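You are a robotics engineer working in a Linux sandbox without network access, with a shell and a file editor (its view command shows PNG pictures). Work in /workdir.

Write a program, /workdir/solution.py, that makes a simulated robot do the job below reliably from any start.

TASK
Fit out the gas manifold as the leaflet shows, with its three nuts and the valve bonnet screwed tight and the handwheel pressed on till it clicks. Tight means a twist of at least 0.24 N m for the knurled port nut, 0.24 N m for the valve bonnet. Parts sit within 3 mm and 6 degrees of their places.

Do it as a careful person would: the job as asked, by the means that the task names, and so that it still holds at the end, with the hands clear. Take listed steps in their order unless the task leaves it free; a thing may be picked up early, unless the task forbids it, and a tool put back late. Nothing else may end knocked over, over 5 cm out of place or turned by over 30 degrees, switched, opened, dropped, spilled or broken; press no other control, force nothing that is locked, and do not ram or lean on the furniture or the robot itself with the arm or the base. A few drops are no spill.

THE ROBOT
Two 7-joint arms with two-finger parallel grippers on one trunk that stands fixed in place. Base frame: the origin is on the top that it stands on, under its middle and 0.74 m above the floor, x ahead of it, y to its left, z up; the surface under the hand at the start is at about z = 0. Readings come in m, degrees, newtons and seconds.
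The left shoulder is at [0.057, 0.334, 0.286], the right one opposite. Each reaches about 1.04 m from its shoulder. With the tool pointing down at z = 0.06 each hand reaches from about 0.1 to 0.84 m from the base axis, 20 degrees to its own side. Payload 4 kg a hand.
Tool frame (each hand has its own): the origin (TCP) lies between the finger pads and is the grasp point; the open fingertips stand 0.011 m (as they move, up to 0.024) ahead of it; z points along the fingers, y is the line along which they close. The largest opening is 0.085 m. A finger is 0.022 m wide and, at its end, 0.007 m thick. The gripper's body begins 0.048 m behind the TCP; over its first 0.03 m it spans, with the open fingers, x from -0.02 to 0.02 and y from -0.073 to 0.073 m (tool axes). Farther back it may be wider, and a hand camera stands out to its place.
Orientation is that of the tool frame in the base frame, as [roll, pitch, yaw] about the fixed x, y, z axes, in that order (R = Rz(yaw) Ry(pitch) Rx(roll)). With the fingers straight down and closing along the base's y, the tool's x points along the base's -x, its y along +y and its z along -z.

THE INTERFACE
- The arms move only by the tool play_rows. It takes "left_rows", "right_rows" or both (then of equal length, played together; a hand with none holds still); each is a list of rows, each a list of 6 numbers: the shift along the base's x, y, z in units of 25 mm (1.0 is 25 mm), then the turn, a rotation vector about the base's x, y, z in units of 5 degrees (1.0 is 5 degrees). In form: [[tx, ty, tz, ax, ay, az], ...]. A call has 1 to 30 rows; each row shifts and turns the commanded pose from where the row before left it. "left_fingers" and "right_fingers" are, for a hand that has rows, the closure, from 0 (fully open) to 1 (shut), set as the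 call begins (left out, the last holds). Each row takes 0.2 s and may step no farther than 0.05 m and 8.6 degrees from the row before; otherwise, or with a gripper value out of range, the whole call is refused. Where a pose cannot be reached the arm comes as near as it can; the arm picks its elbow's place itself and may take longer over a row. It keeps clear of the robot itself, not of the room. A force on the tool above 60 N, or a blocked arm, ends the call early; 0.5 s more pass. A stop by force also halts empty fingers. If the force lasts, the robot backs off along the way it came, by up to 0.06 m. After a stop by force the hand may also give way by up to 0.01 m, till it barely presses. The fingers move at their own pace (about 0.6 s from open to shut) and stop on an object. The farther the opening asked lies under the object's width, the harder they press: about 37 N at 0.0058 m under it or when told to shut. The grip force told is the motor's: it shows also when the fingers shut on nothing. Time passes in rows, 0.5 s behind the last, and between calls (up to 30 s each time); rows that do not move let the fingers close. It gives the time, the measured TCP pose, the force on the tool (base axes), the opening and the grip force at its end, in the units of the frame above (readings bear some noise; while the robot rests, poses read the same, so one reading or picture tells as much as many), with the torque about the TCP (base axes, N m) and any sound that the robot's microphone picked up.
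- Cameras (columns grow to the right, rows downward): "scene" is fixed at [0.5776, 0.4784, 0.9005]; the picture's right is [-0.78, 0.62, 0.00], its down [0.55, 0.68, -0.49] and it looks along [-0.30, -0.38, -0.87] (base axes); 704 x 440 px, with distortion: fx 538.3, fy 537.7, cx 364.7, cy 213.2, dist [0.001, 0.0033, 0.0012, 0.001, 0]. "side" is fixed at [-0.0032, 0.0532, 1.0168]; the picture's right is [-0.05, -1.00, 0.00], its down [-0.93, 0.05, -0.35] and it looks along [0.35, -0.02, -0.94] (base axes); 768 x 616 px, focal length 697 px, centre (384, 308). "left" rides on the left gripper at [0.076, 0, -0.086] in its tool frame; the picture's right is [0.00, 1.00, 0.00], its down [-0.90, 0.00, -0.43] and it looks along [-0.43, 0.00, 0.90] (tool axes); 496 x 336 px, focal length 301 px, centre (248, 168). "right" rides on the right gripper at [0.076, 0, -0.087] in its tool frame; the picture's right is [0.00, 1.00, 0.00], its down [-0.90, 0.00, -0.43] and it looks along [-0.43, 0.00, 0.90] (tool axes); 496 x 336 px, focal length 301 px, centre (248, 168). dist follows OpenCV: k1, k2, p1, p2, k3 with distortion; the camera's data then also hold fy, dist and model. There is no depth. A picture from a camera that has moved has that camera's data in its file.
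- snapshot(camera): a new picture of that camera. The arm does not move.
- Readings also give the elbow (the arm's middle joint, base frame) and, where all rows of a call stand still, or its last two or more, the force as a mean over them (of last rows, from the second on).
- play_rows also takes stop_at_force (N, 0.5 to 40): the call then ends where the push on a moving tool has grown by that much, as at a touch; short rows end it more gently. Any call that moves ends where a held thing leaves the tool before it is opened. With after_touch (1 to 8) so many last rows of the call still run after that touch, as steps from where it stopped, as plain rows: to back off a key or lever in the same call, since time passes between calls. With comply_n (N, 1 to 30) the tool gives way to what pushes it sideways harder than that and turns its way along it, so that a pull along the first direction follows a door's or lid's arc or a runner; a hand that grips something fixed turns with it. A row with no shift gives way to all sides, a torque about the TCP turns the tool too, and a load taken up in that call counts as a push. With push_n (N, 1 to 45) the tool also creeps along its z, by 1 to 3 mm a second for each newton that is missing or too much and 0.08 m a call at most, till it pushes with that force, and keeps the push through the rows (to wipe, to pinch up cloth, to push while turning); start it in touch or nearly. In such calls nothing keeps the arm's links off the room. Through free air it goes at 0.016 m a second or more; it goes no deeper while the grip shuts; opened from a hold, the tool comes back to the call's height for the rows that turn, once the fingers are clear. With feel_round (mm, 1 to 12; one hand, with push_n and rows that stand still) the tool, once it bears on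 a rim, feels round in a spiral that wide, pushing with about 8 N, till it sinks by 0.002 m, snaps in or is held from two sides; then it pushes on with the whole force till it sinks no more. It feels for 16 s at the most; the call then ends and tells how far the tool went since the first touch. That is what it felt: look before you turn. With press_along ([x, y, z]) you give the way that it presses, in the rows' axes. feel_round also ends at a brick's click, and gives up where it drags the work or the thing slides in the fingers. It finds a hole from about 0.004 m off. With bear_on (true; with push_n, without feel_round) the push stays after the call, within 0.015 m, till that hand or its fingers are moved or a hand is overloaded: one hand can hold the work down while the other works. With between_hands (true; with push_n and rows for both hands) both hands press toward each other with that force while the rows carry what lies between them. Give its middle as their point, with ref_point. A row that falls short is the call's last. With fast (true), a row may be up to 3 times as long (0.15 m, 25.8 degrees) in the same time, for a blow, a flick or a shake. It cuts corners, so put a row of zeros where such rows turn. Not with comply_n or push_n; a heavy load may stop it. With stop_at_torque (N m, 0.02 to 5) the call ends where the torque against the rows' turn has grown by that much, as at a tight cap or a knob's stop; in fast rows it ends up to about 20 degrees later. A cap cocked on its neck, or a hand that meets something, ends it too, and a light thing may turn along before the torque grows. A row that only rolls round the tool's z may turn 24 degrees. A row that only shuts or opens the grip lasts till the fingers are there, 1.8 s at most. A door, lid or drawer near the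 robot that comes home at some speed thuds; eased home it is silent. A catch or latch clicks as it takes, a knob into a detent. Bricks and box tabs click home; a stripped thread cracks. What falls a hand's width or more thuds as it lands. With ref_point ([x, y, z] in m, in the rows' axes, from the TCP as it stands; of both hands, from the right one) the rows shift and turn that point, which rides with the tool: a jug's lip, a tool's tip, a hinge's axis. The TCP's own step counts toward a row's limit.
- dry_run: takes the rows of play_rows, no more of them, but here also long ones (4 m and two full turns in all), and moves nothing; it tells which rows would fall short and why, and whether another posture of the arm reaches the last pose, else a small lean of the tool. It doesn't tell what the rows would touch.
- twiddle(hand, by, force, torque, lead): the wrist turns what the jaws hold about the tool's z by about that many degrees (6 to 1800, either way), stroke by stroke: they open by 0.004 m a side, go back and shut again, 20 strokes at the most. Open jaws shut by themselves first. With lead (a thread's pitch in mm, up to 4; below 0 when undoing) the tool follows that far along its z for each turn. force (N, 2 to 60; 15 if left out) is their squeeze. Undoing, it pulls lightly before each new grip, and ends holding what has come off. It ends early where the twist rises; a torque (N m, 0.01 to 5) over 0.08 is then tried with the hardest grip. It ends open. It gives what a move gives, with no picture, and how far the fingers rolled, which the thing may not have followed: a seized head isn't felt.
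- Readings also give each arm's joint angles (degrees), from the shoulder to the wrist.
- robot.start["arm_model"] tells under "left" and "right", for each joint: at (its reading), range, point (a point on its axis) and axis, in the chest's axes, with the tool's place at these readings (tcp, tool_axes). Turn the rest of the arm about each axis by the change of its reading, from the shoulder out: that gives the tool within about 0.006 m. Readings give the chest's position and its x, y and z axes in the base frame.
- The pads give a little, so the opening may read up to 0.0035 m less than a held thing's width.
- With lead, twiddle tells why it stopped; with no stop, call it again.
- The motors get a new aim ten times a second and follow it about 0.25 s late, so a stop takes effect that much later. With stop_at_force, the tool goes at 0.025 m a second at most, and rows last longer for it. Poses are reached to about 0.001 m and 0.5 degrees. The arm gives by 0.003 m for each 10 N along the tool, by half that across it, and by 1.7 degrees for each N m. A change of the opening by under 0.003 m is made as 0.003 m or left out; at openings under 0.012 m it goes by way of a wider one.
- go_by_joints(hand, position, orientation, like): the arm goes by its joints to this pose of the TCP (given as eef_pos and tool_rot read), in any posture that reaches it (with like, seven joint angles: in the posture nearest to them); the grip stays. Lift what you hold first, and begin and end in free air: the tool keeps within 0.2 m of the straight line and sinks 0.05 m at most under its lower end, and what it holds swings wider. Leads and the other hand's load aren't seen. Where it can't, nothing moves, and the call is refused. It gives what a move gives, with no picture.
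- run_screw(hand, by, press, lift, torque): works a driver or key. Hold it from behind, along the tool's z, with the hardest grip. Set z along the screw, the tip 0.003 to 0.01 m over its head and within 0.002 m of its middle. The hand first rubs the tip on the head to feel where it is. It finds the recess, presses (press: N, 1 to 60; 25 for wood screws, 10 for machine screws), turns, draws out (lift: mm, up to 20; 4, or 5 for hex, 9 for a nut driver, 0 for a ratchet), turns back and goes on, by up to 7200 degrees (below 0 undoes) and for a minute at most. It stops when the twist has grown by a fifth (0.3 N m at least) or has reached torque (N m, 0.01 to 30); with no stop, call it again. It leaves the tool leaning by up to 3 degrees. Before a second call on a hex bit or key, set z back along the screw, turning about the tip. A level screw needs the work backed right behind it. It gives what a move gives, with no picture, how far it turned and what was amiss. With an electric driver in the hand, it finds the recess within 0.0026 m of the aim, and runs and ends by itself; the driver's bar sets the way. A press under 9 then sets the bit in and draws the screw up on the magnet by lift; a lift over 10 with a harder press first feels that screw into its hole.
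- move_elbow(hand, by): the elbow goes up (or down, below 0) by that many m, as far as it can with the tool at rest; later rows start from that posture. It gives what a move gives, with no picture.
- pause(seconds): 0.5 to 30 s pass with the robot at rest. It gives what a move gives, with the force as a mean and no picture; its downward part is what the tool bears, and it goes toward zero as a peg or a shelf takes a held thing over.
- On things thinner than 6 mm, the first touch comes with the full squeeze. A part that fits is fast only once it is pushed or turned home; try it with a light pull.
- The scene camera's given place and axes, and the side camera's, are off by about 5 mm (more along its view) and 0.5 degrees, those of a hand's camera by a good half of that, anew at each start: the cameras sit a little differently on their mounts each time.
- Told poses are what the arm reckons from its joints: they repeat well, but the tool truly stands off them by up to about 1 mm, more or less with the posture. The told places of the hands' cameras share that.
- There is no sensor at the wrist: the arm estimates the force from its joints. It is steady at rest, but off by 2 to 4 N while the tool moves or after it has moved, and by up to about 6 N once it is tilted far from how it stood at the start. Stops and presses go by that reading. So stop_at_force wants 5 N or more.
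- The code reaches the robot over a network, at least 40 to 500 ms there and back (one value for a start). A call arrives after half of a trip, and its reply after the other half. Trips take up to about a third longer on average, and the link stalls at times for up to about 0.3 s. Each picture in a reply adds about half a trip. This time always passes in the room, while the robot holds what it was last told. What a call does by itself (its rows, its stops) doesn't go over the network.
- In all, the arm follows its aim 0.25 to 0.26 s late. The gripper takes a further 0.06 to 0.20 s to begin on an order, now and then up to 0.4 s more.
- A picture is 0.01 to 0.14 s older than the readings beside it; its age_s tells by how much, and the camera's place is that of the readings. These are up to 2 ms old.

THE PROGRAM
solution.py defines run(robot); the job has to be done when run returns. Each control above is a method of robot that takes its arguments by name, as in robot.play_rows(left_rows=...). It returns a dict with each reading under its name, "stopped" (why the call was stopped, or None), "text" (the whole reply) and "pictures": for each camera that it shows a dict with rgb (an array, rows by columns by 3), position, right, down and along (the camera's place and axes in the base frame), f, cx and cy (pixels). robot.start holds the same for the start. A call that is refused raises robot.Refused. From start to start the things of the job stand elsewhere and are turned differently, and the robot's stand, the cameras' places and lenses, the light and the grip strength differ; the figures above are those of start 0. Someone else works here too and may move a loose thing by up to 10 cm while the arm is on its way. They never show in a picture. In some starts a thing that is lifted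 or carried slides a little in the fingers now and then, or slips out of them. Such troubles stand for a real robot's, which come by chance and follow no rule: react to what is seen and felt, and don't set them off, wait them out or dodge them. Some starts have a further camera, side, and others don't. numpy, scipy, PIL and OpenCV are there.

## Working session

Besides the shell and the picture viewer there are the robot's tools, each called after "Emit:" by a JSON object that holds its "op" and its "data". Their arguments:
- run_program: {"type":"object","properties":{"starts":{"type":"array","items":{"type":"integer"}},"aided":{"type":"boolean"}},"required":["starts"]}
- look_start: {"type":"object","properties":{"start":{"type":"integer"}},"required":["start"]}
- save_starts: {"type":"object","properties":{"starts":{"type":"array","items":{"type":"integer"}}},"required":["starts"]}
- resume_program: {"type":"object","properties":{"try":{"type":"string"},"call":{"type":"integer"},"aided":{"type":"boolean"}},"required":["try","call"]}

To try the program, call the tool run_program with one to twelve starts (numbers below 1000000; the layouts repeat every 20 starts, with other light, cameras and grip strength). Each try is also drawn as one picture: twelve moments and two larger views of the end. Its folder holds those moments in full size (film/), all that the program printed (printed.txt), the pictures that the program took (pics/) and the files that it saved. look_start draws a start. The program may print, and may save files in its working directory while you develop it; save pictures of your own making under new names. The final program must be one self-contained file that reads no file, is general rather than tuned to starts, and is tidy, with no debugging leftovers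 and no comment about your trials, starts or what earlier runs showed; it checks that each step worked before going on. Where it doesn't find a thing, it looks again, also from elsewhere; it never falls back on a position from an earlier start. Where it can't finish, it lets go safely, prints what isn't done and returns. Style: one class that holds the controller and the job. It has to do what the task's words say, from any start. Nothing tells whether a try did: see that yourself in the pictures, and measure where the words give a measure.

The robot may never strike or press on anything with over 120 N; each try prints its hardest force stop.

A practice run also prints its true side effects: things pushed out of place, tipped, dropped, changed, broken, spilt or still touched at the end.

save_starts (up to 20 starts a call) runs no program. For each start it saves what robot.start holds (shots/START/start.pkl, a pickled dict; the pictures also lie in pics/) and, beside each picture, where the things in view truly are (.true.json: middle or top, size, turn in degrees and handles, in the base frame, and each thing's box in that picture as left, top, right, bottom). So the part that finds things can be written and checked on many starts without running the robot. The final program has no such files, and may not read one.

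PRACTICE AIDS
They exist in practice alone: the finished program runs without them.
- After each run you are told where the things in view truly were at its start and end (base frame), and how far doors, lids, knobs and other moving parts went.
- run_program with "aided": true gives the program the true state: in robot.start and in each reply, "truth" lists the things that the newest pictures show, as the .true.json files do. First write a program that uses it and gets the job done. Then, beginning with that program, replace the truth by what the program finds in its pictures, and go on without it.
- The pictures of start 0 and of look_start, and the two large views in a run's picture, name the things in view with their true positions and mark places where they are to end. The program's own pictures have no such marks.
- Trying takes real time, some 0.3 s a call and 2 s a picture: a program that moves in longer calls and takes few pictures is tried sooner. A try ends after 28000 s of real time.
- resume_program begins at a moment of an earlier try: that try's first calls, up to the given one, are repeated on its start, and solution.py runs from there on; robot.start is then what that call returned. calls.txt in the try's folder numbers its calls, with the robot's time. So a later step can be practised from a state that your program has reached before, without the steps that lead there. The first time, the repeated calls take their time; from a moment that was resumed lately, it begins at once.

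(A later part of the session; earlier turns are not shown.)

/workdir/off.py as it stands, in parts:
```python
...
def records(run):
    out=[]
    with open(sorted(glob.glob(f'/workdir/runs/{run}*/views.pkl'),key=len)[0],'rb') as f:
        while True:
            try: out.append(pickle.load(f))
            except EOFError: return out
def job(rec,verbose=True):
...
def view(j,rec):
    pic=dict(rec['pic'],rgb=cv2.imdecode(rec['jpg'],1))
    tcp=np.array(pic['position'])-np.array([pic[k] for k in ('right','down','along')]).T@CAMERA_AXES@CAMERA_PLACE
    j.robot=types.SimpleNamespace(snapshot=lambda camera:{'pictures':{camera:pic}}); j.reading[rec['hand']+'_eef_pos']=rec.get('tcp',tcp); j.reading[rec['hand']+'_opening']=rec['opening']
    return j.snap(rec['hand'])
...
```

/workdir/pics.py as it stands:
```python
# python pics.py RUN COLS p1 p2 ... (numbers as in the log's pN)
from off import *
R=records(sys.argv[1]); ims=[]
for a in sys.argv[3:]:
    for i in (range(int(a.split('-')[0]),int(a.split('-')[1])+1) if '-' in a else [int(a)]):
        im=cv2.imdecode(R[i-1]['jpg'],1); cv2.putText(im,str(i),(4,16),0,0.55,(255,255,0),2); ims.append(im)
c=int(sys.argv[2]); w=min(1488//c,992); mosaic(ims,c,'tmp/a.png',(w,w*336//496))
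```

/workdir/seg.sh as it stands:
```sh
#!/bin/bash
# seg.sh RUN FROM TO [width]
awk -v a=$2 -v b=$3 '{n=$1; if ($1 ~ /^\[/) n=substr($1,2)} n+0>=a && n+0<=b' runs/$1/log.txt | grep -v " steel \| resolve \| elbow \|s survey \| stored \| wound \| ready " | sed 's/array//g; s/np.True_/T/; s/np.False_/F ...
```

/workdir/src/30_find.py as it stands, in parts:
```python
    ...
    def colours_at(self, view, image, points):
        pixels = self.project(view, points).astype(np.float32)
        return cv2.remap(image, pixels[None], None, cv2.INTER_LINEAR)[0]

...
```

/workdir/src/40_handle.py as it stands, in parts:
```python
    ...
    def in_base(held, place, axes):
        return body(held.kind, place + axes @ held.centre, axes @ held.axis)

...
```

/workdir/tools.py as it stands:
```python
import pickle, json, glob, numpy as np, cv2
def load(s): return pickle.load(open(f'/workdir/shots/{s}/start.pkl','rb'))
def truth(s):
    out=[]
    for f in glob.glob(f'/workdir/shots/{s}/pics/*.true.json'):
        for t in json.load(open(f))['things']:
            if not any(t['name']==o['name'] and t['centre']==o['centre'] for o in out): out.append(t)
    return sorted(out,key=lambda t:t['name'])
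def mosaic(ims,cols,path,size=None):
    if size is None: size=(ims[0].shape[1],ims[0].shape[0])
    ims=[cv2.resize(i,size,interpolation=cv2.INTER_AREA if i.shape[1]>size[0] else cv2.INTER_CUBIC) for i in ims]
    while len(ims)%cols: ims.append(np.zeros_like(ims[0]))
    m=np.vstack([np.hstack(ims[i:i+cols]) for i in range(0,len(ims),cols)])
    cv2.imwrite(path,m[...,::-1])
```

Emit:
{"op": "run_program", "data": {"starts": [21,24,37,33,25,28,22,27], "aided": true}}

```text
start 21: the program ran to its end; ended at 1373 s after 801 calls; force stops 0; side effects: none; picture: runs/021_start21/film.png
truly, at the start (base frame, m): brass ferrule middle [0.192, 0.349, 0.007], turned -33.0 degrees; copper inlet pipe middle [0.46, 0.268, 0.049], turned -90.0 degrees; brass ferrule middle [0.189, 0.123, 0.01], turned 89.0 degrees; ceramic probe tube middle [0.46, 0.372, 0.049], turned -90.0 degrees; seal ring middle [0.36, 0.26, 0.021], turned -90.0 degrees; brass ferrule middle [0.291, -0.037, 0.017], turned -142.0 degrees; blanking rod middle [0.46, 0.32, 0.049], turned -90.0 degrees; valve poppet middle [0.5, -0.264, 0.024], turned -21.0 degrees; knurled port nut middle [0.19, 0.019, 0.017], turned -163.0 degrees; knurled port nut middle [0.182, -0.197, 0.012], turned -105.0 degrees; knurled port nut middle [0.266, -0.323, 0.022], turned -75.0 degrees; valve bonnet middle [0.361, -0.346, 0.031], turned 78.0 degrees; valve handwheel middle [0.445, -0.229, 0.019], turned 76.0 degrees; tape carton middle [0.684, 0.29, 0.49], turned -88.0 degrees; gas manifold middle [0.415, 0.03, 0.054], turned -90.0 degrees; bolt carton middle [0.693, 0.17, 0.485], turned -86.0 degrees
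truly, at the end (base frame, m): copper inlet pipe middle [0.416, 0.15, 0.111], turned -111.0 degrees; brass ferrule middle [0.416, 0.071, 0.103], turned -53.0 degrees; valve poppet middle [0.415, -0.09, 0.095], turned -1.0 degrees; knurled port nut middle [0.416, 0.151, 0.102], turned -123.0 degrees; knurled port nut middle [0.416, 0.071, 0.102], turned -77.0 degrees; valve bonnet middle [0.415, -0.089, 0.11], turned 98.0 degrees; valve handwheel middle [0.415, -0.089, 0.128], turned 95.0 degrees; gas manifold middle [0.416, 0.031, 0.054], turned -90.0 degrees; manifold kit board middle [0.37, 0.03, 0.015], turned -90.0 degrees; tape carton middle [0.684, 0.29, 0.49], turned -88.0 degrees; gel carton middle [0.689, -0.31, 0.508], turned -88.0 degrees
The manifold is fitted out.

start 24: the program ran to its end; ended at 1481 s after 747 calls; force stops 0; side effects: none; picture: runs/021_start24/film.png
truly, at the start (base frame, m): seal ring middle [0.31, 0.32, 0.021], turned -90.0 degrees; brass ferrule middle [0.191, 0.212, 0.017], turned 154.0 degrees; copper inlet pipe middle [0.41, 0.218, 0.049], turned -90.0 degrees; seal ring middle [0.31, 0.265, 0.021], turned -90.0 degrees; brass ferrule middle [0.153, 0.384, 0.007], turned -99.0 degrees; ceramic probe tube middle [0.41, 0.322, 0.049], turned -90.0 degrees; seal ring middle [0.31, 0.21, 0.021], turned -90.0 degrees; brass ferrule middle [0.129, 0.281, 0.007], turned -151.0 degrees; blanking rod middle [0.41, 0.27, 0.049], turned -90.0 degrees; valve poppet middle [0.352, -0.274, 0.024], turned 23.0 degrees; knurled port nut middle [0.184, -0.138, 0.022], turned -86.0 degrees; knurled port nut middle [0.126, 0.074, 0.012], turned 129.0 degrees; knurled port nut middle [0.173, -0.244, 0.022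], turned -143.0 degrees; valve bonnet middle [0.455, -0.367, 0.031], turned -108.0 degrees; valve handwheel middle [0.325, -0.35, 0.019], turned 14.0 degrees; manifold leaflet middle [0.59, -0.02, 0.133], turned -90.0 degrees
truly, at the end (base frame, m): seal ring middle [0.365, -0.059, 0.094], turned -138.0 degrees; brass ferrule middle [0.366, 0.1, 0.103], turned 176.0 degrees; copper inlet pipe middle [0.366, 0.101, 0.111], turned -110.0 degrees; seal ring middle [0.365, 0.02, 0.094], turned -134.0 degrees; ceramic probe tube middle [0.365, 0.02, 0.111], turned -135.0 degrees; seal ring middle [0.366, 0.1, 0.094], turned -97.0 degrees; blanking rod middle [0.365, -0.06, 0.111], turned -120.0 degrees; valve poppet middle [0.365, -0.139, 0.095], turned 48.0 degrees; knurled port nut middle [0.365, 0.021, 0.102], turned -131.0 degrees; knurled port nut middle [0.366, 0.101, 0.102], turned 134.0 degrees; knurled port nut middle [0.365, -0.059, 0.102], turned -151.0 degrees; valve bonnet middle [0.364, -0.139, 0.11], turned -95.0 degrees; valve handwheel middle [0.364, -0.139, 0.128], turned 45.0 degrees; gas manifold middle [0.365, -0.019, 0.054], turned -90.0 degrees; manifold leaflet middle [0.59, -0.02, 0.133], turned -90.0 degrees; manifold kit board middle [0.32, -0.02, 0.015], turned -90.0 degrees
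The manifold is fitted out.

start 37: the program ran to its end; ended at 1506 s after 849 calls; force stops 0; side effects: none; picture: runs/021_start37/film.png
truly, at the start (base frame, m): seal ring middle [0.31, 0.37, 0.021], turned -90.0 degrees; brass ferrule middle [0.204, 0.198, 0.017], turned -157.0 degrees; copper inlet pipe middle [0.41, 0.268, 0.049], turned -90.0 degrees; seal ring middle [0.31, 0.315, 0.021], turned -90.0 degrees; brass ferrule middle [0.156, 0.406, 0.017], turned 130.0 degrees; ceramic probe tube middle [0.41, 0.372, 0.049], turned -90.0 degrees; seal ring middle [0.31, 0.26, 0.021], turned -90.0 degrees; brass ferrule middle [0.161, 0.319, 0.017], turned -24.0 degrees; blanking rod middle [0.41, 0.32, 0.049], turned -90.0 degrees; valve poppet middle [0.499, -0.325, 0.007], turned -90.0 degrees; knurled port nut middle [0.142, -0.282, 0.018], turned 116.0 degrees; knurled port nut middle [0.193, 0.092, 0.022], turned -117.0 degrees; knurled port nut middle [0.134, -0.088, 0.012], turned -130.0 degrees; valve bonnet middle [0.386, -0.348, 0.031], turned -118.0 degrees; valve handwheel middle [0.303, -0.214, 0.019], turned 119.0 degrees; gas manifold middle [0.365, 0.03, 0.054], turned -90.0 degrees
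truly, at the end (base frame, m): seal ring middle [0.364, -0.01, 0.094], turned -157.0 degrees; brass ferrule middle [0.365, 0.15, 0.103], turned -153.0 degrees; copper inlet pipe middle [0.365, 0.149, 0.111], turned -100.0 degrees; seal ring middle [0.365, 0.07, 0.094], turned -133.0 degrees; ceramic probe tube middle [0.365, 0.069, 0.111], turned -125.0 degrees; seal ring middle [0.365, 0.149, 0.094], turned -99.0 degrees; brass ferrule middle [0.365, 0.069, 0.103], turned 70.0 degrees; blanking rod middle [0.364, -0.01, 0.111], turned -114.0 degrees; valve poppet middle [0.365, -0.09, 0.095], turned 115.0 degrees; knurled port nut middle [0.364, -0.01, 0.102], turned -95.0 degrees; knurled port nut middle [0.365, 0.15, 0.102], turned -101.0 degrees; knurled port nut middle [0.365, 0.07, 0.102], turned -149.0 degrees; valve bonnet middle [0.364, -0.09, 0.11], turned -103.0 degrees; valve handwheel middle [0.364, -0.09, 0.128], turned 115.0 degrees; gel carton middle [0.639, -0.31, 0.508], turned -88.0 degrees; gas manifold middle [0.364, 0.03, 0.054], turned -90.0 degrees
The manifold is fitted out.

start 33: the program ran to its end; ended at 1417 s after 821 calls; force stops 0; side effects: none; picture: runs/021_start33/film.png
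truly, at the start (base frame, m): seal ring middle [0.31, 0.37, 0.021], turned -90.0 degrees; brass ferrule middle [0.252, 0.368, 0.017], turned 46.0 degrees; copper inlet pipe middle [0.41, 0.268, 0.049], turned -90.0 degrees; seal ring middle [0.31, 0.315, 0.021], turned -90.0 degrees; brass ferrule middle [0.129, 0.289, 0.007], turned 13.0 degrees; ceramic probe tube middle [0.41, 0.372, 0.049], turned -90.0 degrees; seal ring middle [0.31, 0.26, 0.021], turned -90.0 degrees; brass ferrule middle [0.159, 0.249, 0.017], turned -175.0 degrees; blanking rod middle [0.41, 0.32, 0.049], turned -90.0 degrees; valve poppet middle [0.366, -0.239, 0.024], turned -175.0 degrees; knurled port nut middle [0.204, -0.079, 0.022], turned -38.0 degrees; knurled port nut middle [0.143, -0.199, 0.018], turned -175.0 degrees; knurled port nut middle [0.143, -0.005, 0.018], turned -59.0 degrees; valve bonnet middle [0.482, -0.26, 0.031], turned -72.0 degrees; valve handwheel middle [0.286, -0.348, 0.019], turned 119.0 degrees; gas manifold middle [0.365, 0.03, 0.054], turned -90.0 degrees
truly, at the end (base frame, m): seal ring middle [0.364, -0.01, 0.094], turned -163.0 degrees; brass ferrule middle [0.365, 0.07, 0.103], turned -14.0 degrees; copper inlet pipe middle [0.365, 0.15, 0.111], turned -111.0 degrees; seal ring middle [0.365, 0.07, 0.094], turned -134.0 degrees; brass ferrule middle [0.364, -0.01, 0.103], turned 90.0 degrees; ceramic probe tube middle [0.365, 0.07, 0.111], turned -135.0 degrees; seal ring middle [0.365, 0.15, 0.094], turned -102.0 degrees; brass ferrule middle [0.365, 0.15, 0.103], turned -177.0 degrees; blanking rod middle [0.363, -0.01, 0.111], turned -136.0 degrees; valve poppet middle [0.363, -0.09, 0.095], turned -173.0 degrees; knurled port nut middle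 [0.364, 0.07, 0.102], turned -66.0 degrees; knurled port nut middle [0.364, -0.01, 0.102], turned 103.0 degrees; knurled port nut middle [0.365, 0.15, 0.102], turned -78.0 degrees; valve bonnet middle [0.363, -0.09, 0.11], turned -69.0 degrees; valve handwheel middle [0.363, -0.09, 0.128], turned 174.0 degrees; gas manifold middle [0.364, 0.03, 0.054], turned -90.0 degrees
The manifold is fitted out.

start 25: the program ran to its end; ended at 1401 s after 728 calls; force stops 0; side effects: none; picture: runs/021_start25/film.png
truly, at the start (base frame, m): seal ring middle [0.36, 0.37, 0.021], turned -90.0 degrees; brass ferrule middle [0.261, 0.065, 0.017], turned -27.0 degrees; copper inlet pipe middle [0.46, 0.268, 0.049], turned -90.0 degrees; seal ring middle [0.36, 0.315, 0.021], turned -90.0 degrees; brass ferrule middle [0.259, 0.128, 0.017], turned -64.0 degrees; ceramic probe tube middle [0.46, 0.372, 0.049], turned -90.0 degrees; seal ring middle [0.36, 0.26, 0.021], turned -90.0 degrees; brass ferrule middle [0.175, 0.397, 0.007], turned 166.0 degrees; blanking rod middle [0.46, 0.32, 0.049], turned -90.0 degrees; valve poppet middle [0.362, -0.312, 0.024], turned 142.0 degrees; knurled port nut middle [0.184, -0.064, 0.012], turned -115.0 degrees; knurled port nut middle [0.262, -0.311, 0.022], turned 61.0 degrees; knurled port nut middle [0.171, -0.2, 0.012], turned 27.0 degrees; valve bonnet middle [0.464, -0.276, 0.031], turned 47.0 degrees; valve handwheel middle [0.339, -0.23, 0.019], turned 142.0 degrees; gas manifold middle [0.415, 0.03, 0.054], turned -90.0 degrees
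truly, at the end (base frame, m): seal ring middle [0.414, -0.01, 0.094], turned -132.0 degrees; brass ferrule middle [0.415, 0.07, 0.103], turned -10.0 degrees; copper inlet pipe middle [0.415, 0.15, 0.111], turned -110.0 degrees; seal ring middle [0.415, 0.07, 0.094], turned -118.0 degrees; brass ferrule middle [0.415, 0.15, 0.103], turned -56.0 degrees; ceramic probe tube middle [0.415, 0.07, 0.111], turned -130.0 degrees; seal ring middle [0.415, 0.15, 0.094], turned -100.0 degrees; brass ferrule middle [0.414, -0.01, 0.103], turned -141.0 degrees; blanking rod middle [0.415, -0.01, 0.111], turned -135.0 degrees; valve poppet middle [0.415, -0.09, 0.095], turned 162.0 degrees; knurled port nut middle [0.415, 0.15, 0.102], turned -145.0 degrees; knurled port nut middle [0.415, -0.01, 0.102], turned 97.0 degrees; knurled port nut middle [0.415, 0.07, 0.102], turned 21.0 degrees; valve bonnet middle [0.414, -0.09, 0.11], turned 43.0 degrees; valve handwheel middle [0.414, -0.09, 0.128], turned 162.0 degrees; gas manifold middle [0.415, 0.03, 0.054], turned -90.0 degrees
The manifold is fitted out.

start 28: the program ran to its end; ended at 1337 s after 721 calls; force stops 0; side effects: none; picture: runs/021_start28/film.png
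truly, at the start (base frame, m): seal ring middle [0.31, 0.37, 0.021], turned -90.0 degrees; brass ferrule middle [0.158, 0.209, 0.017], turned 174.0 degrees; copper inlet pipe middle [0.41, 0.268, 0.049], turned -90.0 degrees; seal ring middle [0.31, 0.315, 0.021], turned -90.0 degrees; brass ferrule middle [0.128, 0.057, 0.007], turned -51.0 degrees; ceramic probe tube middle [0.41, 0.372, 0.049], turned -90.0 degrees; seal ring middle [0.31, 0.26, 0.021], turned -90.0 degrees; brass ferrule middle [0.165, 0.383, 0.017], turned 4.0 degrees; blanking rod middle [0.41, 0.32, 0.049], turned -90.0 degrees; valve poppet middle [0.333, -0.229, 0.024], turned 95.0 degrees; knurled port nut middle [0.23, 0.076, 0.022], turned -148.0 degrees; knurled port nut middle [0.157, -0.198, 0.022], turned 12.0 degrees; knurled port nut middle [0.216, -0.322, 0.022], turned -38.0 degrees; valve bonnet middle [0.363, -0.328, 0.031], turned -39.0 degrees; valve handwheel middle [0.383, -0.228, 0.019], turned 22.0 degrees; gas manifold middle [0.365, 0.03, 0.054], turned -90.0 degrees
truly, at the end (base frame, m): seal ring middle [0.364, -0.01, 0.094], turned -156.0 degrees; brass ferrule middle [0.365, 0.15, 0.103], turned 170.0 degrees; copper inlet pipe middle [0.365, 0.15, 0.111], turned -105.0 degrees; seal ring middle [0.364, 0.07, 0.094], turned -132.0 degrees; brass ferrule middle [0.364, 0.07, 0.103], turned -67.0 degrees; ceramic probe tube middle [0.364, 0.07, 0.111], turned -125.0 degrees; seal ring middle [0.364, 0.15, 0.094], turned -104.0 degrees; brass ferrule middle [0.364, -0.01, 0.103], turned 28.0 degrees; blanking rod middle [0.364, -0.01, 0.111], turned -130.0 degrees; valve poppet middle [0.364, -0.09, 0.095], turned 119.0 degrees; knurled port nut middle [0.365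, 0.15, 0.102], turned -136.0 degrees; knurled port nut middle [0.364, 0.07, 0.102], turned -7.0 degrees; knurled port nut middle [0.364, -0.01, 0.102], turned 3.0 degrees; valve bonnet middle [0.364, -0.09, 0.11], turned -27.0 degrees; valve handwheel middle [0.364, -0.09, 0.128], turned 36.0 degrees; gas manifold middle [0.364, 0.03, 0.054], turned -90.0 degrees
The manifold is fitted out.

start 22: the program ran to its end; ended at 3062 s after 1357 calls; force stops 0; side effects: none; picture: runs/021_start22/film.png
truly, at the start (base frame, m): seal ring middle [0.36, 0.27, 0.021], turned -90.0 degrees; brass ferrule middle [0.194, 0.056, 0.011], turned 82.0 degrees; copper inlet pipe middle [0.46, 0.168, 0.049], turned -90.0 degrees; seal ring middle [0.36, 0.215, 0.021], turned -90.0 degrees; brass ferrule middle [0.287, 0.05, 0.017], turned 120.0 degrees; ceramic probe tube middle [0.46, 0.272, 0.049], turned -90.0 degrees; seal ring middle [0.36, 0.16, 0.021], turned -90.0 degrees; brass ferrule middle [0.283, -0.018, 0.017], turned 65.0 degrees; blanking rod middle [0.46, 0.22, 0.049], turned -90.0 degrees; valve poppet middle [0.446, -0.357, 0.024], turned -135.0 degrees; knurled port nut middle [0.318, -0.297, 0.022], turned 83.0 degrees; knurled port nut middle [0.191, -0.058, 0.018], turned 32.0 degrees; knurled port nut middle [0.218, -0.226, 0.022], turned -104.0 degrees; valve bonnet middle [0.443, -0.476, 0.026], turned -172.0 degrees; valve handwheel middle [0.526, -0.403, 0.019], turned -40.0 degrees; wool carton middle [0.684, -0.17, 0.495], turned -93.0 degrees
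truly, at the end (base frame, m): brass ferrule middle [0.415, -0.11, 0.103], turned 165.0 degrees; copper inlet pipe middle [0.415, 0.05, 0.111], turned -115.0 degrees; brass ferrule middle [0.415, 0.05, 0.103], turned 142.0 degrees; ceramic probe tube middle [0.295, 0.01, 0.049], turned -123.0 degrees; brass ferrule middle [0.415, -0.03, 0.105], turned 112.0 degrees; blanking rod middle [0.46, 0.22, 0.049], turned -90.0 degrees; valve poppet middle [0.446, -0.357, 0.024], turned -136.0 degrees; knurled port nut middle [0.318, -0.297, 0.022], turned 83.0 degrees; knurled port nut middle [0.191, -0.058, 0.018], turned 32.0 degrees; knurled port nut middle [0.218, -0.226, 0.022], turned -104.0 degrees; valve bonnet middle [0.443, -0.477, 0.026], turned -172.0 degrees; valve handwheel middle [0.526, -0.403, 0.019], turned -40.0 degrees; gas manifold middle [0.415, -0.07, 0.054], turned -90.0 degrees; manifold kit board middle [0.37, -0.07, 0.015], turned -90.0 degrees; gel carton middle [0.689, -0.41, 0.508], turned -88.0 degrees; fuse carton middle [0.695, -0.29, 0.483], turned -86.0 degrees
Stopped: no grasp was found for the ceramic tube.
Not done: ceramic tube at PROBE, blanking rod at BLANK, nut at GAS, nut at PROBE, nut at BLANK, poppet at VENT, bonnet at VENT, handwheel at VENT

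start 27: the program ran to its end; ended at 1421 s after 769 calls; force stops 0; side effects: none; picture: runs/021_start27/film.png
truly, at the start (base frame, m): seal ring middle [0.36, 0.22, 0.021], turned -90.0 degrees; brass ferrule middle [0.293, 0.249, 0.017], turned 78.0 degrees; copper inlet pipe middle [0.46, 0.118, 0.049], turned -90.0 degrees; seal ring middle [0.36, 0.165, 0.021], turned -90.0 degrees; brass ferrule middle [0.309, 0.197, 0.017], turned 16.0 degrees; ceramic probe tube middle [0.46, 0.222, 0.049], turned -90.0 degrees; seal ring middle [0.36, 0.11, 0.021], turned -90.0 degrees; brass ferrule middle [0.244, -0.032, 0.017], turned -71.0 degrees; blanking rod middle [0.46, 0.17, 0.049], turned -90.0 degrees; valve poppet middle [0.334, -0.418, 0.024], turned 69.0 degrees; knurled port nut middle [0.225, -0.212, 0.022], turned -17.0 degrees; knurled port nut middle [0.217, -0.436, 0.022], turned -90.0 degrees; knurled port nut middle [0.265, -0.082, 0.022], turned 133.0 degrees; valve bonnet middle [0.594, -0.404, 0.015], turned -16.0 degrees; valve handwheel middle [0.5, -0.483, 0.019], turned 159.0 degrees; tape carton middle [0.684, 0.14, 0.49], turned -88.0 degrees
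truly, at the end (base frame, m): seal ring middle [0.413, -0.16, 0.094], turned -143.0 degrees; brass ferrule middle [0.413, -0.16, 0.103], turned 56.0 degrees; copper inlet pipe middle [0.414, 0.0, 0.111], turned -105.0 degrees; seal ring middle [0.414, -0.08, 0.094], turned -114.0 degrees; brass ferrule middle [0.414, -0.08, 0.103], turned -6.0 degrees; ceramic probe tube middle [0.414, -0.08, 0.111], turned -114.0 degrees; seal ring middle [0.414, 0.0, 0.094], turned -91.0 degrees; brass ferrule middle [0.414, 0.0, 0.103], turned -98.0 degrees; blanking rod middle [0.414, -0.16, 0.111], turned -120.0 degrees; valve poppet middle [0.414, -0.24, 0.095], turned 81.0 degrees; knurled port nut middle [0.414, -0.08, 0.102], turned -48.0 degrees; knurled port nut middle [0.414, -0.16, 0.102], turned -48.0 degrees; knurled port nut middle [0.414, 0.0, 0.102], turned 106.0 degrees; valve bonnet middle [0.413, -0.24, 0.11], turned -46.0 degrees; valve handwheel middle [0.413, -0.24, 0.128], turned -175.0 degrees; gas manifold middle [0.414, -0.12, 0.054], turned -90.0 degrees
The manifold is fitted out.
```

```bash
cd /workdir; tail -14 /tmp/bash_jobs.1000/89346651f9c6/stdout; grep TROUBLE runs/021*/log.txt | cut -c10-170; grep -h "verify ring" runs/021*/log.txt | sed 's/.*verify ring//; s/\([ [(-]\)0\./\1./g; s/err.*//; s/TRUE \[.*, \(.*\)\]/\1/' | cut -c1-120 | paste - - 
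```

```text
0.540          rr
0.500 rrrrrrrrrrr
0.460 #### rrrrrr
0.380      rrrrrr
0.300 rrrrrrrrrrr
      0011223344
      0505050505
0.620     Rrrrrr
0.580     rrrrrr
0.540         rr
0.500 lrrrrrrrrr
0.460 lrrRrrrrrr
0.380 lrrrrrrrrr
0.300 lrrrrrrrrr
start21/log.txt:504 p107 843s TROUBLE the nut is no longer where it was seen
start22/log.txt:334 p81 634s TROUBLE the ceramic tube does not go into place at the PROBE port
start22/log.txt:368 p93 700s TROUBLE no grasp was found for the ceramic tube
start22/log.txt:758 p237 1635s TROUBLE no grasp was found for the ceramic tube
start22/log.txt:1014 p331 2233s TROUBLE no grasp was found for the ceramic tube
start22/log.txt:1356 p455 3054s TROUBLE no grasp was found for the ceramic tube
start24/log.txt:272 p65 543s TROUBLE the left arm stopped short: None
start25/log.txt:213 p56 396s TROUBLE the ferrule is no longer where it was seen
start27/log.txt:559 p105 1038s TROUBLE the fingers missed the poppet
start27/log.txt:646 p128 1193s TROUBLE the bonnet is not in the fingers
start27/log.txt:663 p133 1225s TROUBLE the bonnet is not in the fingers
start33/log.txt:148 p40 269s TROUBLE the fingers missed the ring
start33/log.txt:680 p128 1187s TROUBLE the poppet is no longer where it was seen
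start37/log.txt:547 p109 972s TROUBLE the right arm stopped short: None
start37/log.txt:813 p149 1446s TROUBLE the handwheel is not in the fingers
 GAS [.0008 .0001] .0008 .7267 .8122 | .094 tilt 0 	 PROBE [ .0015 -.0008] .0009 2.8422 .8098 | .094 tilt 0 
 BLANK [ .0013 -.0004] .0009 1.4220 .8095 | .094 tilt 0 	 GAS [-.0004 -.0003] .0007 5.8807 .6771 | .094 tilt 0 
 PROBE [ .001 -.0003] .0008 1.5831 .7369 | .094 tilt 0 	 BLANK [ .0009 -.0005] .0015 3.0008 .6902 | .094 tilt 0 
 GAS [ . -.0004] .0013 3.0762 .7800 | .094 tilt 0 	 PROBE [ . -.0005] .0006 5.4722 .7062 | .094 tilt 0 
 BLANK [ .0003 -.0007] .0002 4.2505 .7643 | .094 tilt 0 	 GAS [-.0006 .0007] .0010 4.5637 .7937 | .094 tilt 0 
 PROBE [.0003 . ] .0019 4.4779 .7799 | .094 tilt 0 	 BLANK [ .0005 -.0001] .0016 5.2178 .7759 | .094 tilt 0 
 GAS [-.0007 .0004] -.0001 2.7740 .8013 | .094 tilt 0 	 PROBE [.0001 .0004] .0010 2.4076 .7550 | .094 tilt 0 
 BLANK [-.0004 .0009] .0002 4.6575 .7636 | .094 tilt 0 	 GAS [-.001 -. ] .0008 3.1483 .7933 | .094 tilt 0 
 PROBE [-. -.0004] 6.0372e-05 3.1123 .7614 | .094 tilt 0 	 BLANK [-.0001 .0004] .0015 .8278 .7239 | .094 tilt 0 
 GAS [-.0006 .0007] .0007 1.5779 .7822 | .094 tilt 0 	 PROBE [.0001 .0005] .0004 2.8423 .8605 | .094 tilt 0 
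 BLANK [-.0002 .0006] .0003 3.7276 .7817 | .094 tilt 0 	 GAS [-.0003 .0003] .0012 4.0562 .8142 | .094 tilt 0 
 PROBE [.0001 .0004] .0002 2.8251 .8919 | .094 tilt 0 	 BLANK [-.0006 .0007] .0002 1.9692 .8385 | .094 tilt 0 
```

```bash
cd /workdir && ./seg.sh 021_start22 225 372 210 | grep -v "last look\|lifted\|gripped"
```

```text
227 p59 410s verify ferrule PROBE [.0001 .0005] -.0010 2.7036 .6208 | TRUE [.415, -.03, .103] tilt 0 err [-.3 .1 -1. ]
227 p59 410s STEP ('ferrule', 'BLANK')
236 p62 427s inspected ferrule [.1941 .0563 .0117] 31.9087 [-.5285 .0044 .8489] .6201 | TRUE [.194, .056, .011] tilt 32 err [.1 .3 .7]
236 p62 427s turning plan {'cost': 1.1776, 'hand': 'left', 'pose': ([ .1904, .0563, .0328, 179.5183, 10. ]), 'width': .0195, 'pitch': -15, 'stands': T} [-. -. .0214]
247 p64 451s  held [-.0003 .0001 .0215] [-.3725 -.0026 -.928 ] was [-.0001 . .0222] [.71, .71, .53, .67, .49, .37, .4, .32] | TRUE held [.0001 .0001 .0233] tilt 7
257 p67 469s inspected ferrule [.2537 .0087 .0169] .0001 [ . -. 1.] .5507 | TRUE [.254, .009, .017] tilt 0 err [-.3 -.3 -.1]
257 p67 469s grasp left [ .2537 .0087 .0394 190. . ] 9.9593e-05 .6050
266 p69 485s  held [-.0006 .0004 .0206] [ .0087 .0002 -1. ] was [-.0004 . .0226] [.54, .54, .55, .48, .4, .48, .29, .3] | TRUE held [-.0006 -.0005 .022 ] tilt 0
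266 p69 485s  guide port [ .0005 -.0002 -. ] .6079
267 p69 488s  above [ .0001 -.0002 -.0001] | TRUE [.416, -.11, .106] tilt 1 yaw 165.0
   [268 play_rows] row 4 (left hand): force
268 p69 489s  play short left [ .4153 -.1101 .1217 -165.1997 .5003] [ .4154 -.1103 .1253] True [] [61.2, 44.3, 18.5, 76.4, -14.1, 61.2, -55.7]
268 p69 489s  down .0016 [-.7, -1.4, -.4] | TRUE [.415, -.11, .103] tilt 0 yaw 165.0
276 p71 500s verify ferrule BLANK [ .0009 -. ] -.0009 3.1283 .6516 | TRUE [.415, -.11, .103] tilt 0 err [ .5 -.4 -.9]
276 p71 500s STEP ('copper pipe', 'GAS')
279 p72 505s inspected copper pipe [.46 .1682 .0489] 4.7382e-05 [. . 1.] .5399 | TRUE [.46, .168, .049] tilt 0 err [ . .2 -.1]
279 p72 505s grasp left [ .46 .1682 .0856 280. . ] 3.7506e-05 1.4258
289 p74 522s  held [-.0013 . .0368] [ .0084 -.0016 -1. ] was [-.0008 . .0369] [.54, .54, .57, .48, .41, .42, .23, .32] | TRUE held [.0005 .0004 .0366] tilt 0
289 p74 522s  guide ferrule [.0002 .0001 . ] .5402
293 p74 528s  above [ .0002 -.0005 -.0001] | TRUE [.415, .051, .152] tilt 1 yaw -115.0
294 p74 532s  down 1.2013e-06 [-1.5, -1.1, 3.4] | TRUE [.415, .05, .111] tilt 0 yaw -115.0
301 p76 542s verify copper pipe GAS [.0016 .0005] -.0002 2.2180 .5449 | TRUE [.415, .05, .111] tilt 0 err [ 1.3 .1 -.3]
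301 p76 542s STEP ('ceramic tube', 'PROBE')
304 p77 546s inspected ceramic tube [.4597 .2714 .0489] 6.1649e-05 [ . -. 1.] .4064 | TRUE [.46, .272, .049] tilt 0 err [-.3 -.6 -.1]
304 p77 546s grasp left [ .4597 .2714 .0856 200. . ] 2.8337e-05 1.3842
313 p79 562s  held [-.0004 . .037 ] [ . . -1.] was [-.0004 . .037 ] [.22, .22, .17, .21, .15, .19, .1, .17] | TRUE held [ .0007 -.0009 .0364] tilt 0
313 p79 562s  guide ferrule [.001 . . ] .6155
315 p79 566s  above [ .0001 -.0004 .0006] | TRUE [.417, -.031, .153] tilt 0 yaw -125.0
   [316 play_rows] row 5 (left hand): force
316 p79 568s  play short left [ .4162 -.0308 .1453 164.7998 . ] [ .417 -.0307 .1849] True [] [39.9, 33.1, -8.5, 84.8, 5.3, 62.0, -34.4]
316 p79 568s  down .0369 [-.9, .4, 2.5] | TRUE [.418, -.031, .148] tilt 1 yaw -125.0
   [317 play_rows] row 3 (left hand): it sank and bears again, or is held from two sides
317 p79 577s  feel row 3 (left hand): it sank and bears again, or is held from two sides
   [318 play_rows] row 3 (left hand): force
318 p79 578s  play short left [ .4226 -.0296 .146 164.9 .6 ] [ .423 -.0297 .1748] True [] [39.8, 34.1, -8.2, 85.0, 5.6, 60.8, -34.1]
318 p79 578s  felt .0268 | TRUE [.425, -.03, .138] tilt 4 yaw -125.0
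321 p80 582s  held [-.0004 -. .037 ] [ . . -1.] was [-.0004 . .037 ] [.19, .19, .17, .23, .11, .2, .1, .18] | TRUE held [.0019 .0002 .0364] tilt 3
321 p80 582s  guide ferrule [ .001 -.0003 . ] .3278
322 p80 585s  above [-.0004 -.0002 .0008] | TRUE [.418, -.031, .154] tilt 4 yaw -126.0
   [323 play_rows] row 3 (left hand): force
323 p80 586s  play short left [ .416 -.0308 .1451 164.7997 . ] [ .4158 -.0311 .1898] True [] [40.3, 32.9, -8.4, 84.1, 5.3, 63.3, -34.5]
323 p80 586s  down .0418 [-1.2, -.2, -2.0] | TRUE [.418, -.031, .154] tilt 3 yaw -125.0
324 p80 604s  feel None
   [325 play_rows] row 4 (left hand): force
325 p80 605s  play short left [ .4081 -.0306 .146 165.3367 1.4005] [ .4093 -.0293 .1883] True [] [41.6, 31.6, -7.6, 86.7, 6.0, 61.0, -36.6]
325 p80 605s  felt .0403 | TRUE [.413, -.03, .153] tilt 5 yaw -120.0
328 p81 608s  held [-.0004 -. .037 ] [ . . -1.] was [-.0004 -. .037 ] [.18, .18, .16, .23, .11, .17, .1, .16] | TRUE held [ .0029 -.0013 .0352] tilt 3
328 p81 608s  guide ferrule [.0012 .0005 . ] .3302
330 p81 612s  above [-.0001 -.0003 .0001] | TRUE [.418, -.031, .154] tilt 3 yaw -120.0
   [331 play_rows] row 4 (left hand): force
331 p81 614s  play short left [ .4161 -.0302 .1458 165.1002 . ] [ .4166 -.0306 .189 ] True [] [39.9, 32.8, -8.2, 84.4, 4.6, 62.8, -34.0]
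331 p81 614s  down .0410 [-.6, -2.9, -.5] | TRUE [.419, -.031, .154] tilt 3 yaw -120.0
332 p81 631s  feel None
   [333 play_rows] row 4 (left hand): force
333 p81 632s  play short left [ .4185 -.0271 .146 164.1974 .3 ] [ .4179 -.0277 .1875] True [] [40.2, 32.8, -7.8, 84.7, 5.1, 62.7, -34.2]
333 p81 632s  felt .0395 | TRUE [.419, -.028, .153] tilt 2 yaw -120.0
334 p81 634s TROUBLE the ceramic tube does not go into place at the PROBE port
336 p82 637s  held [-.0004 -. .037 ] [ . . -1.] was [-.0004 -. .037 ] [.2, .2, .17, .15, .12, .11, .11, .14] | TRUE held [ .0014 -.0001 .0344] tilt 2
344 p84 650s inspect: nothing at ceramic tube [.2947 .0097 .0498]
352 p87 663s inspected ceramic tube [.3796 .055 .0584] 18.0547 [ .0723 -.3014 .9508] .2746 | TRUE [.295, .01, .049] tilt 0 err [84.6 45. 9.4]
361 p90 684s inspected ceramic tube [ .3647 -.0208 .0392] 56.3446 [-.3681 .7466 .5542] .3481 | TRUE [.295, .01, .049] tilt 0 err [ 69.7 -30.8 -9.8]
368 p93 700s inspected ceramic tube [ .3738 -.0932 .0253] 84.8780 [-.0362 .9954 .0893] .3606 | TRUE [.295, .01, .049] tilt 0 err [ 78.8 -103.2 -23.7]
368 p93 700s TROUBLE no grasp was found for the ceramic tube
```

```bash
cd /workdir && ./seg.sh 021_start24 262 275 260; echo; ./seg.sh 021_start27 548 560 200;  echo; ./seg.sh 021_start27 630 680 200; echo; ./seg.sh 021_start37 540 550 260; ./seg.sh 021_start37 805 825 200
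```

```text
269 p65 534s inspected ferrule [.1535 .3837 .0069] 5.8649e-05 [. . 1.] .5888 | TRUE [.153, .384, .007] tilt 0 err [ .5 -.3 -.1]
269 p65 534s turning plan {'cost': 2.3500, 'hand': 'left', 'pose': ([ .16 , .38 , .0278, 150. , -35. ]), 'width': .0195, 'pitch': -35, 'stands': T} [ .006 -. .0214]
271 p65 542s  play short left [ .2421 .4223 .0738 -120.2003 -2.3999] [.2421 .4231 .0736] False ['left hand out of reach, approached as far as the arm can: row 7 (row 7: joint 4 at its end (1 is at the shoulder); short by .0 m and 6.0 degrees)'] [-19.9, 24.2, -
272 p65 543s  play short left [ .2421 .4223 .0738 -120.2003 -2.3999] [.2433 .4229 .0745] False ['left hand out of reach, approached as far as the arm can: row 1 (row 1: joint 4, 7 at its end (1 is at the shoulder); short by .002 m and 3.0 degrees'] [-37.5, 29.
272 p65 543s TROUBLE the left arm stopped short: None

551 p104 1024s inspected poppet [ .3344 -.4188 .0234] .0001 [-. . 1.] .6180 | TRUE [.334, -.418, .024] tilt 0 err [ .4 -.8 -.6]
551 p104 1024s grasp right [ .3344 -.4188 .0526 190. . ] -9.9000e-05 1.5015
554 p105 1029s  last look [-.0015 .0001 -. ] .6619 [-.0002 -.0007 .0006]
557 p105 1035s  gripped .0081 [-.0001 .0003 -.0005]
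559 p105 1038s TROUBLE the fingers missed the poppet

639 p127 1178s inspected bonnet [ .4955 -.3608 .031 ] .0001 [-. -. 1.] .5273 | TRUE [.495, -.36, .031] tilt 0 err [ .5 -.8 -. ]
639 p127 1178s grasp right [ .4955 -.3608 .0382 80. . ] .0001 .7476
642 p128 1185s  last look [.0006 . . ] .6097 [ . . -.0005]
645 p128 1192s  gripped .036 [ .0005 -. .0004]
   [646 play_rows] row 4 (right hand): the held thing left the tool
646 p128 1193s  play short right [ .496 -.3608 .0732 80.199 . ] [ .4967 -.3609 .0736] True [] [1.8, 35.2, 8.6, 106.7, -7.8, 38.6, -88.4]
646 p128 1193s LOST bonnet [ .4967 -.3609 .0736] .0296
646 p128 1193s TROUBLE the bonnet is not in the fingers
655 p132 1209s inspected bonnet [ .4961 -.3613 .0309] .0002 [-. -. 1.] .5311 | TRUE [.496, -.361, .031] tilt 0 err [ .1 -.3 -.1]
655 p132 1209s grasp right [ .4961 -.3613 .0382 120. . ] .0001 .7534
658 p133 1216s  last look [ .0001 .0003 -. ] .6047 [-.0002 .0001 -.0001]
661 p133 1222s  gripped .0357 [-.0002 -.0002 -.0001]
662 p133 1223s  lifted [-.0001 . .0072] | TRUE held [-.0003 .0003 .0075] tilt 0
   [663 play_rows] row 5 (right hand): the held thing left the tool
663 p133 1225s  play short right [ .3804 -.2209 .1544 150. .0003] [ .4958 -.3608 .1702] True [] [-8.9, 26.0, -6.6, 100.3, 3.4, 53.8, -59.1]
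663 p133 1225s LOST bonnet [ .4958 -.3608 .1702] .0267
663 p133 1225s TROUBLE the bonnet is not in the fingers
673 p137 1240s inspected bonnet [ .5063 -.3552 .031 ] .0001 [. . 1.] .5600 | TRUE [.506, -.355, .031] tilt 0 err [ .3 -.2 -. ]
673 p137 1240s grasp right [ .5063 -.3552 .0382 220. . ] .0001 1.0862
676 p138 1248s  last look [-.001 -.0008 -. ] .4689 [-. -.0003 -. ]
679 p138 1254s  gripped .036 [.0001 .0003 .0006]
680 p138 1255s  lifted [-.0003 . .0078] | TRUE held [ .0015 -.001 .0079] tilt 0

544 p109 963s inspected nut [ .1421 -.2819 .0193] 21.0598 [-.3593 .0016 .9332] .7134 | TRUE [.142, -.282, .018] tilt 22 err [.1 .1 1.3]
544 p109 963s turning plan {'cost': 2.3597, 'hand': 'right', 'pose': ([ .1543, -.2819, .0401, 179.7491, -30. ]), 'width': .0355, 'pitch': -45, 'stands': T} [-.0002 . .0241]
546 p109 971s  play short right [ .1757 -.2043 .0911 89.8373 -7.65 ] [ .1767 -.2032 .0922] False ['right hand out of reach, approached as far as the arm can: row 7 (row 7: joint 4 at its end (1 is at the shoulder); short by .001 m and 3.0 degrees)'] [-9.7, 46.
547 p109 972s  play short right [ .1757 -.2043 .0911 89.8373 -7.65 ] [ .1779 -.202 .0929] False ['right hand out of reach, approached as far as the arm can: row 2 (row 2: joint 4 at its end (1 is at the shoulder); short by .002 m and 3.0 degrees)'] [-9.6, 45.8
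547 p109 972s TROUBLE the right arm stopped short: None
806 p148 1432s inspected handwheel [ .2615 -.1499 .0192] 9.0383e-05 [-. -. 1.] .6913 | TRUE [.261, -.15, .019] tilt 0 err [.5 .1 .2]
806 p148 1432s grasp right [ .2615 -.1499 .0367 170. . ] -5.2697e-05 1.0138
809 p149 1439s  last look [.0002 .0001 . ] .6510 [.0011 .0002 .0002]
812 p149 1445s  gripped .0413 [-.0004 -.0001 -.0001]
   [813 play_rows] row 4 (right hand): the held thing left the tool
813 p149 1446s  play short right [ .2617 -.1498 .0717 169.9 . ] [ .2609 -.1498 .0722] True [] [48.0, 22.1, 8.0, 137.3, -8.2, 21.1, -42.9]
813 p149 1446s LOST handwheel [ .2609 -.1498 .0722] .0348
813 p149 1446s TROUBLE the handwheel is not in the fingers
823 p153 1459s inspected handwheel [ .2615 -.1492 .0192] 9.5702e-05 [-. . 1.] .7418 | TRUE [.261, -.149, .019] tilt 0 err [ .5 -.2 .2]
823 p153 1459s grasp right [ .2615 -.1492 .0368 60. . ] 8.8228e-06 1.0415
```

```bash
cd /workdir && python pics.py 021_start22 3 74 79 80 82 83 84
```

```text
(no output)
```

View /workdir/tmp/a.png

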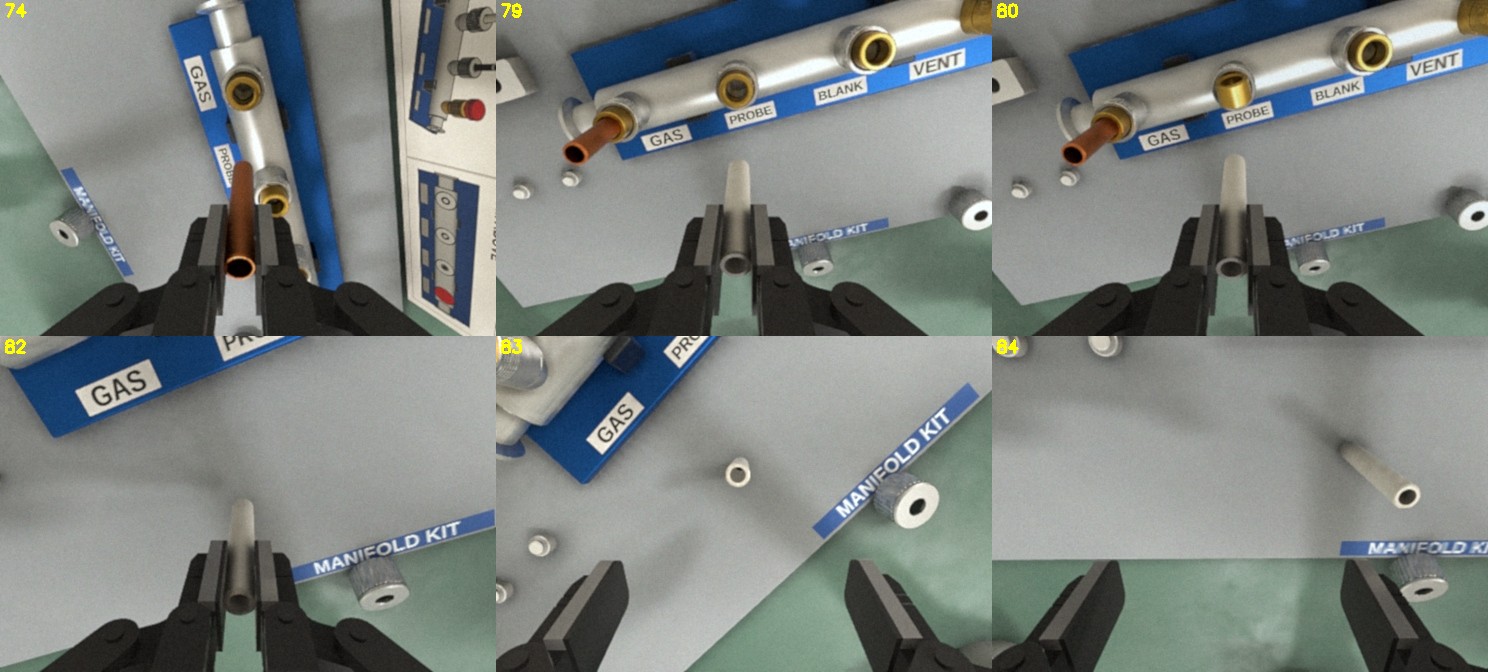

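```bash
cd /workdir && grep -h "felt\|  down" runs/02[01]*/log.txt | awk '$4=="felt" || ($4=="down" && $5+0>0.003)' | sed 's/\([ [(-]\)0\./\1./g' | cut -c1-120; cat > t16.py <<'E'
from off import *
ims=[]
for run in sorted(glob.glob('runs/02[01]_start*')):
    R=records(run[5:])
    for i,r in enumerate(R):
        h=r['state']['held'][r['hand']]
        if h and h[0]=='ceramic tube':
            j=job(r,False); v=view(j,r); t=j.in_base(j.held[r['hand']],v.tcp,v.tool)
            L=np.log(v.rgb+8); P=t.centre+np.linspace(-0.034,-0.012,8)[:,None]*t.axis
            c=j.colours_at(v,L,P).mean(0); b=(j.colours_at(v,L,P+0.009*v.tool[:,1])+j.colours_at(v,L,P-0.009*v.tool[:,1])).mean(0)/2
            med=np.median(L.mean(2))
            print(run[5:],i+1,'tube rg %.2f gb %.2f l %.2f'%(c[0]-c[1],c[1]-c[2],c.mean()-med),' bg rg %.2f gb %.2f l %.2f'%(b[0]-b[1],b[1]-b[2],b.mean()-med))
            ims.append(cv2.resize(np.clip(v.rgb,0,255).astype(np.uint8)[120:300,200:290],None,fx=1.5,fy=1.5)); break
mosaic(ims,11,'tmp/a.png')
E
python t16.py
```

```text
289 p81 573s  down .0392 [.2, -.5, 3.3] | TRUE [.417, .073, .148] tilt 1 yaw 72.0 age 0
291 p81 591s  felt .0015 | TRUE [.415, .069, .111] tilt 1 yaw 76.0 age 0
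612 p132 1338s  down .0135 [.9, -.7, .7] | TRUE [.415, -.089, .11] tilt 1 yaw 40.0 age 0
614 p132 1343s  felt -.0010 | TRUE [.415, -.09, .096] tilt 1 yaw 40.0 age 0
721 p146 1550s  down .0077 [1.3, .9, .2] | TRUE [.414, -.09, .138] tilt 2 yaw -81.0 age 0
723 p146 1555s  felt -.0007 | TRUE [.414, -.09, .13] tilt 1 yaw -80.0 age 0
411 p114 776s  down .0180 [-.1, -1.3, -1.3] | TRUE [.365, -.061, .129] tilt 1 yaw -161.0 age 0
413 p114 796s  felt -.0026 | TRUE [.365, -.061, .111] tilt 2 yaw -154.0 age 0
689 p135 1179s  down .0150 [.0, -.4, -.1] | TRUE [.416, -.089, .11] tilt 1 yaw -1.0 age 0
691 p135 1184s  felt .0007 | TRUE [.416, -.089, .096] tilt 2 yaw -1.0 age 0
316 p79 568s  down .0369 [-.9, .4, 2.5] | TRUE [.418, -.031, .148] tilt 1 yaw -125.0 age 0
318 p79 578s  felt .0268 | TRUE [.425, -.03, .138] tilt 4 yaw -125.0 age 0
323 p80 586s  down .0418 [-1.2, -.2, -2.0] | TRUE [.418, -.031, .154] tilt 3 yaw -125.0 age 0
325 p80 605s  felt .0403 | TRUE [.413, -.03, .153] tilt 5 yaw -120.0 age 0
331 p81 614s  down .0410 [-.6, -2.9, -.5] | TRUE [.419, -.031, .154] tilt 3 yaw -120.0 age 0
333 p81 632s  felt .0395 | TRUE [.419, -.028, .153] tilt 2 yaw -120.0 age 0
620 p118 1248s  down .0169 [-1.8, .9, 2.3] | TRUE [.366, -.139, .11] tilt 1 yaw 48.0 age 0
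622 p118 1254s  felt .0020 | TRUE [.365, -.139, .096] tilt 1 yaw 48.0 age 0
308 p80 565s  down .0223 [-.4, .3, .0] | TRUE [.415, .149, .133] tilt 0 yaw -110.0 age 0
310 p80 569s  felt .0001 | TRUE [.415, .149, .111] tilt 1 yaw -110.0 age 0
354 p90 649s  down .0182 [-.1, .6, .9] | TRUE [.415, -.011, .13] tilt 0 yaw -135.0 age 0
356 p90 654s  felt -.0005 | TRUE [.415, -.011, .111] tilt 1 yaw -135.0 age 0
610 p120 1173s  down .0135 [-.3, -1.0, .0] | TRUE [.415, -.09, .109] tilt 1 yaw 163.0 age 0
612 p120 1177s  felt -.0001 | TRUE [.415, -.09, .096] tilt 1 yaw 163.0 age 0
297 p73 526s  down .0184 [.2, 1.1, .0] | TRUE [.415, -.08, .129] tilt 1 yaw -126.0 age 0
299 p73 546s  felt -.0016 | TRUE [.414, -.081, .111] tilt 3 yaw -113.0 age 0
754 p146 1388s  down .0084 [.2, -1.3, -.8] | TRUE [.414, -.24, .139] tilt 6 yaw -174.0 age 0
756 p146 1399s  felt -.0008 | TRUE [.413, -.24, .13] tilt 0 yaw -175.0 age 0
703 p135 1220s  down .0155 [-2.4, .3, .7] | TRUE [.366, -.089, .11] tilt 1 yaw -172.0 age 0
705 p135 1225s  felt .0010 | TRUE [.365, -.09, .096] tilt 1 yaw -172.0 age 0
715 p136 1281s  down .0136 [-.2, .0, .2] | TRUE [.366, -.089, .11] tilt 1 yaw 115.0 age 0
717 p136 1286s  felt -.0013 | TRUE [.365, -.09, .095] tilt 0 yaw 115.0 age 0
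020_start31 76 tube rg 0.04 gb 0.06 l -0.00  bg rg -0.00 gb 0.02 l -1.25
020_start38 78 tube rg 0.05 gb 0.08 l 0.05  bg rg -0.01 gb 0.03 l -1.25
020_start39 78 tube rg 0.05 gb 0.06 l -0.23  bg rg 0.03 gb 0.03 l -0.45
021_start21 89 tube rg 0.03 gb 0.05 l 0.52  bg rg 0.01 gb 0.02 l 0.02
021_start22 79 tube rg 0.05 gb 0.10 l 0.14  bg rg 0.00 gb 0.01 l 0.03
021_start24 85 tube rg 0.04 gb 0.06 l 0.33  bg rg -0.00 gb 0.01 l -0.03
021_start25 85 tube rg 0.04 gb 0.06 l 0.51  bg rg -0.01 gb 0.01 l -0.02
021_start27 73 tube rg 0.05 gb 0.06 l 0.45  bg rg 0.03 gb 0.05 l 0.05
021_start28 81 tube rg 0.04 gb 0.06 l 0.46  bg rg -0.01 gb 0.03 l -0.08
021_start33 86 tube rg 0.04 gb 0.04 l 0.38  bg rg -0.39 gb -0.21 l -0.67
021_start37 85 tube rg 0.04 gb 0.05 l 0.44  bg rg -0.00 gb 0.01 l -0.13
```

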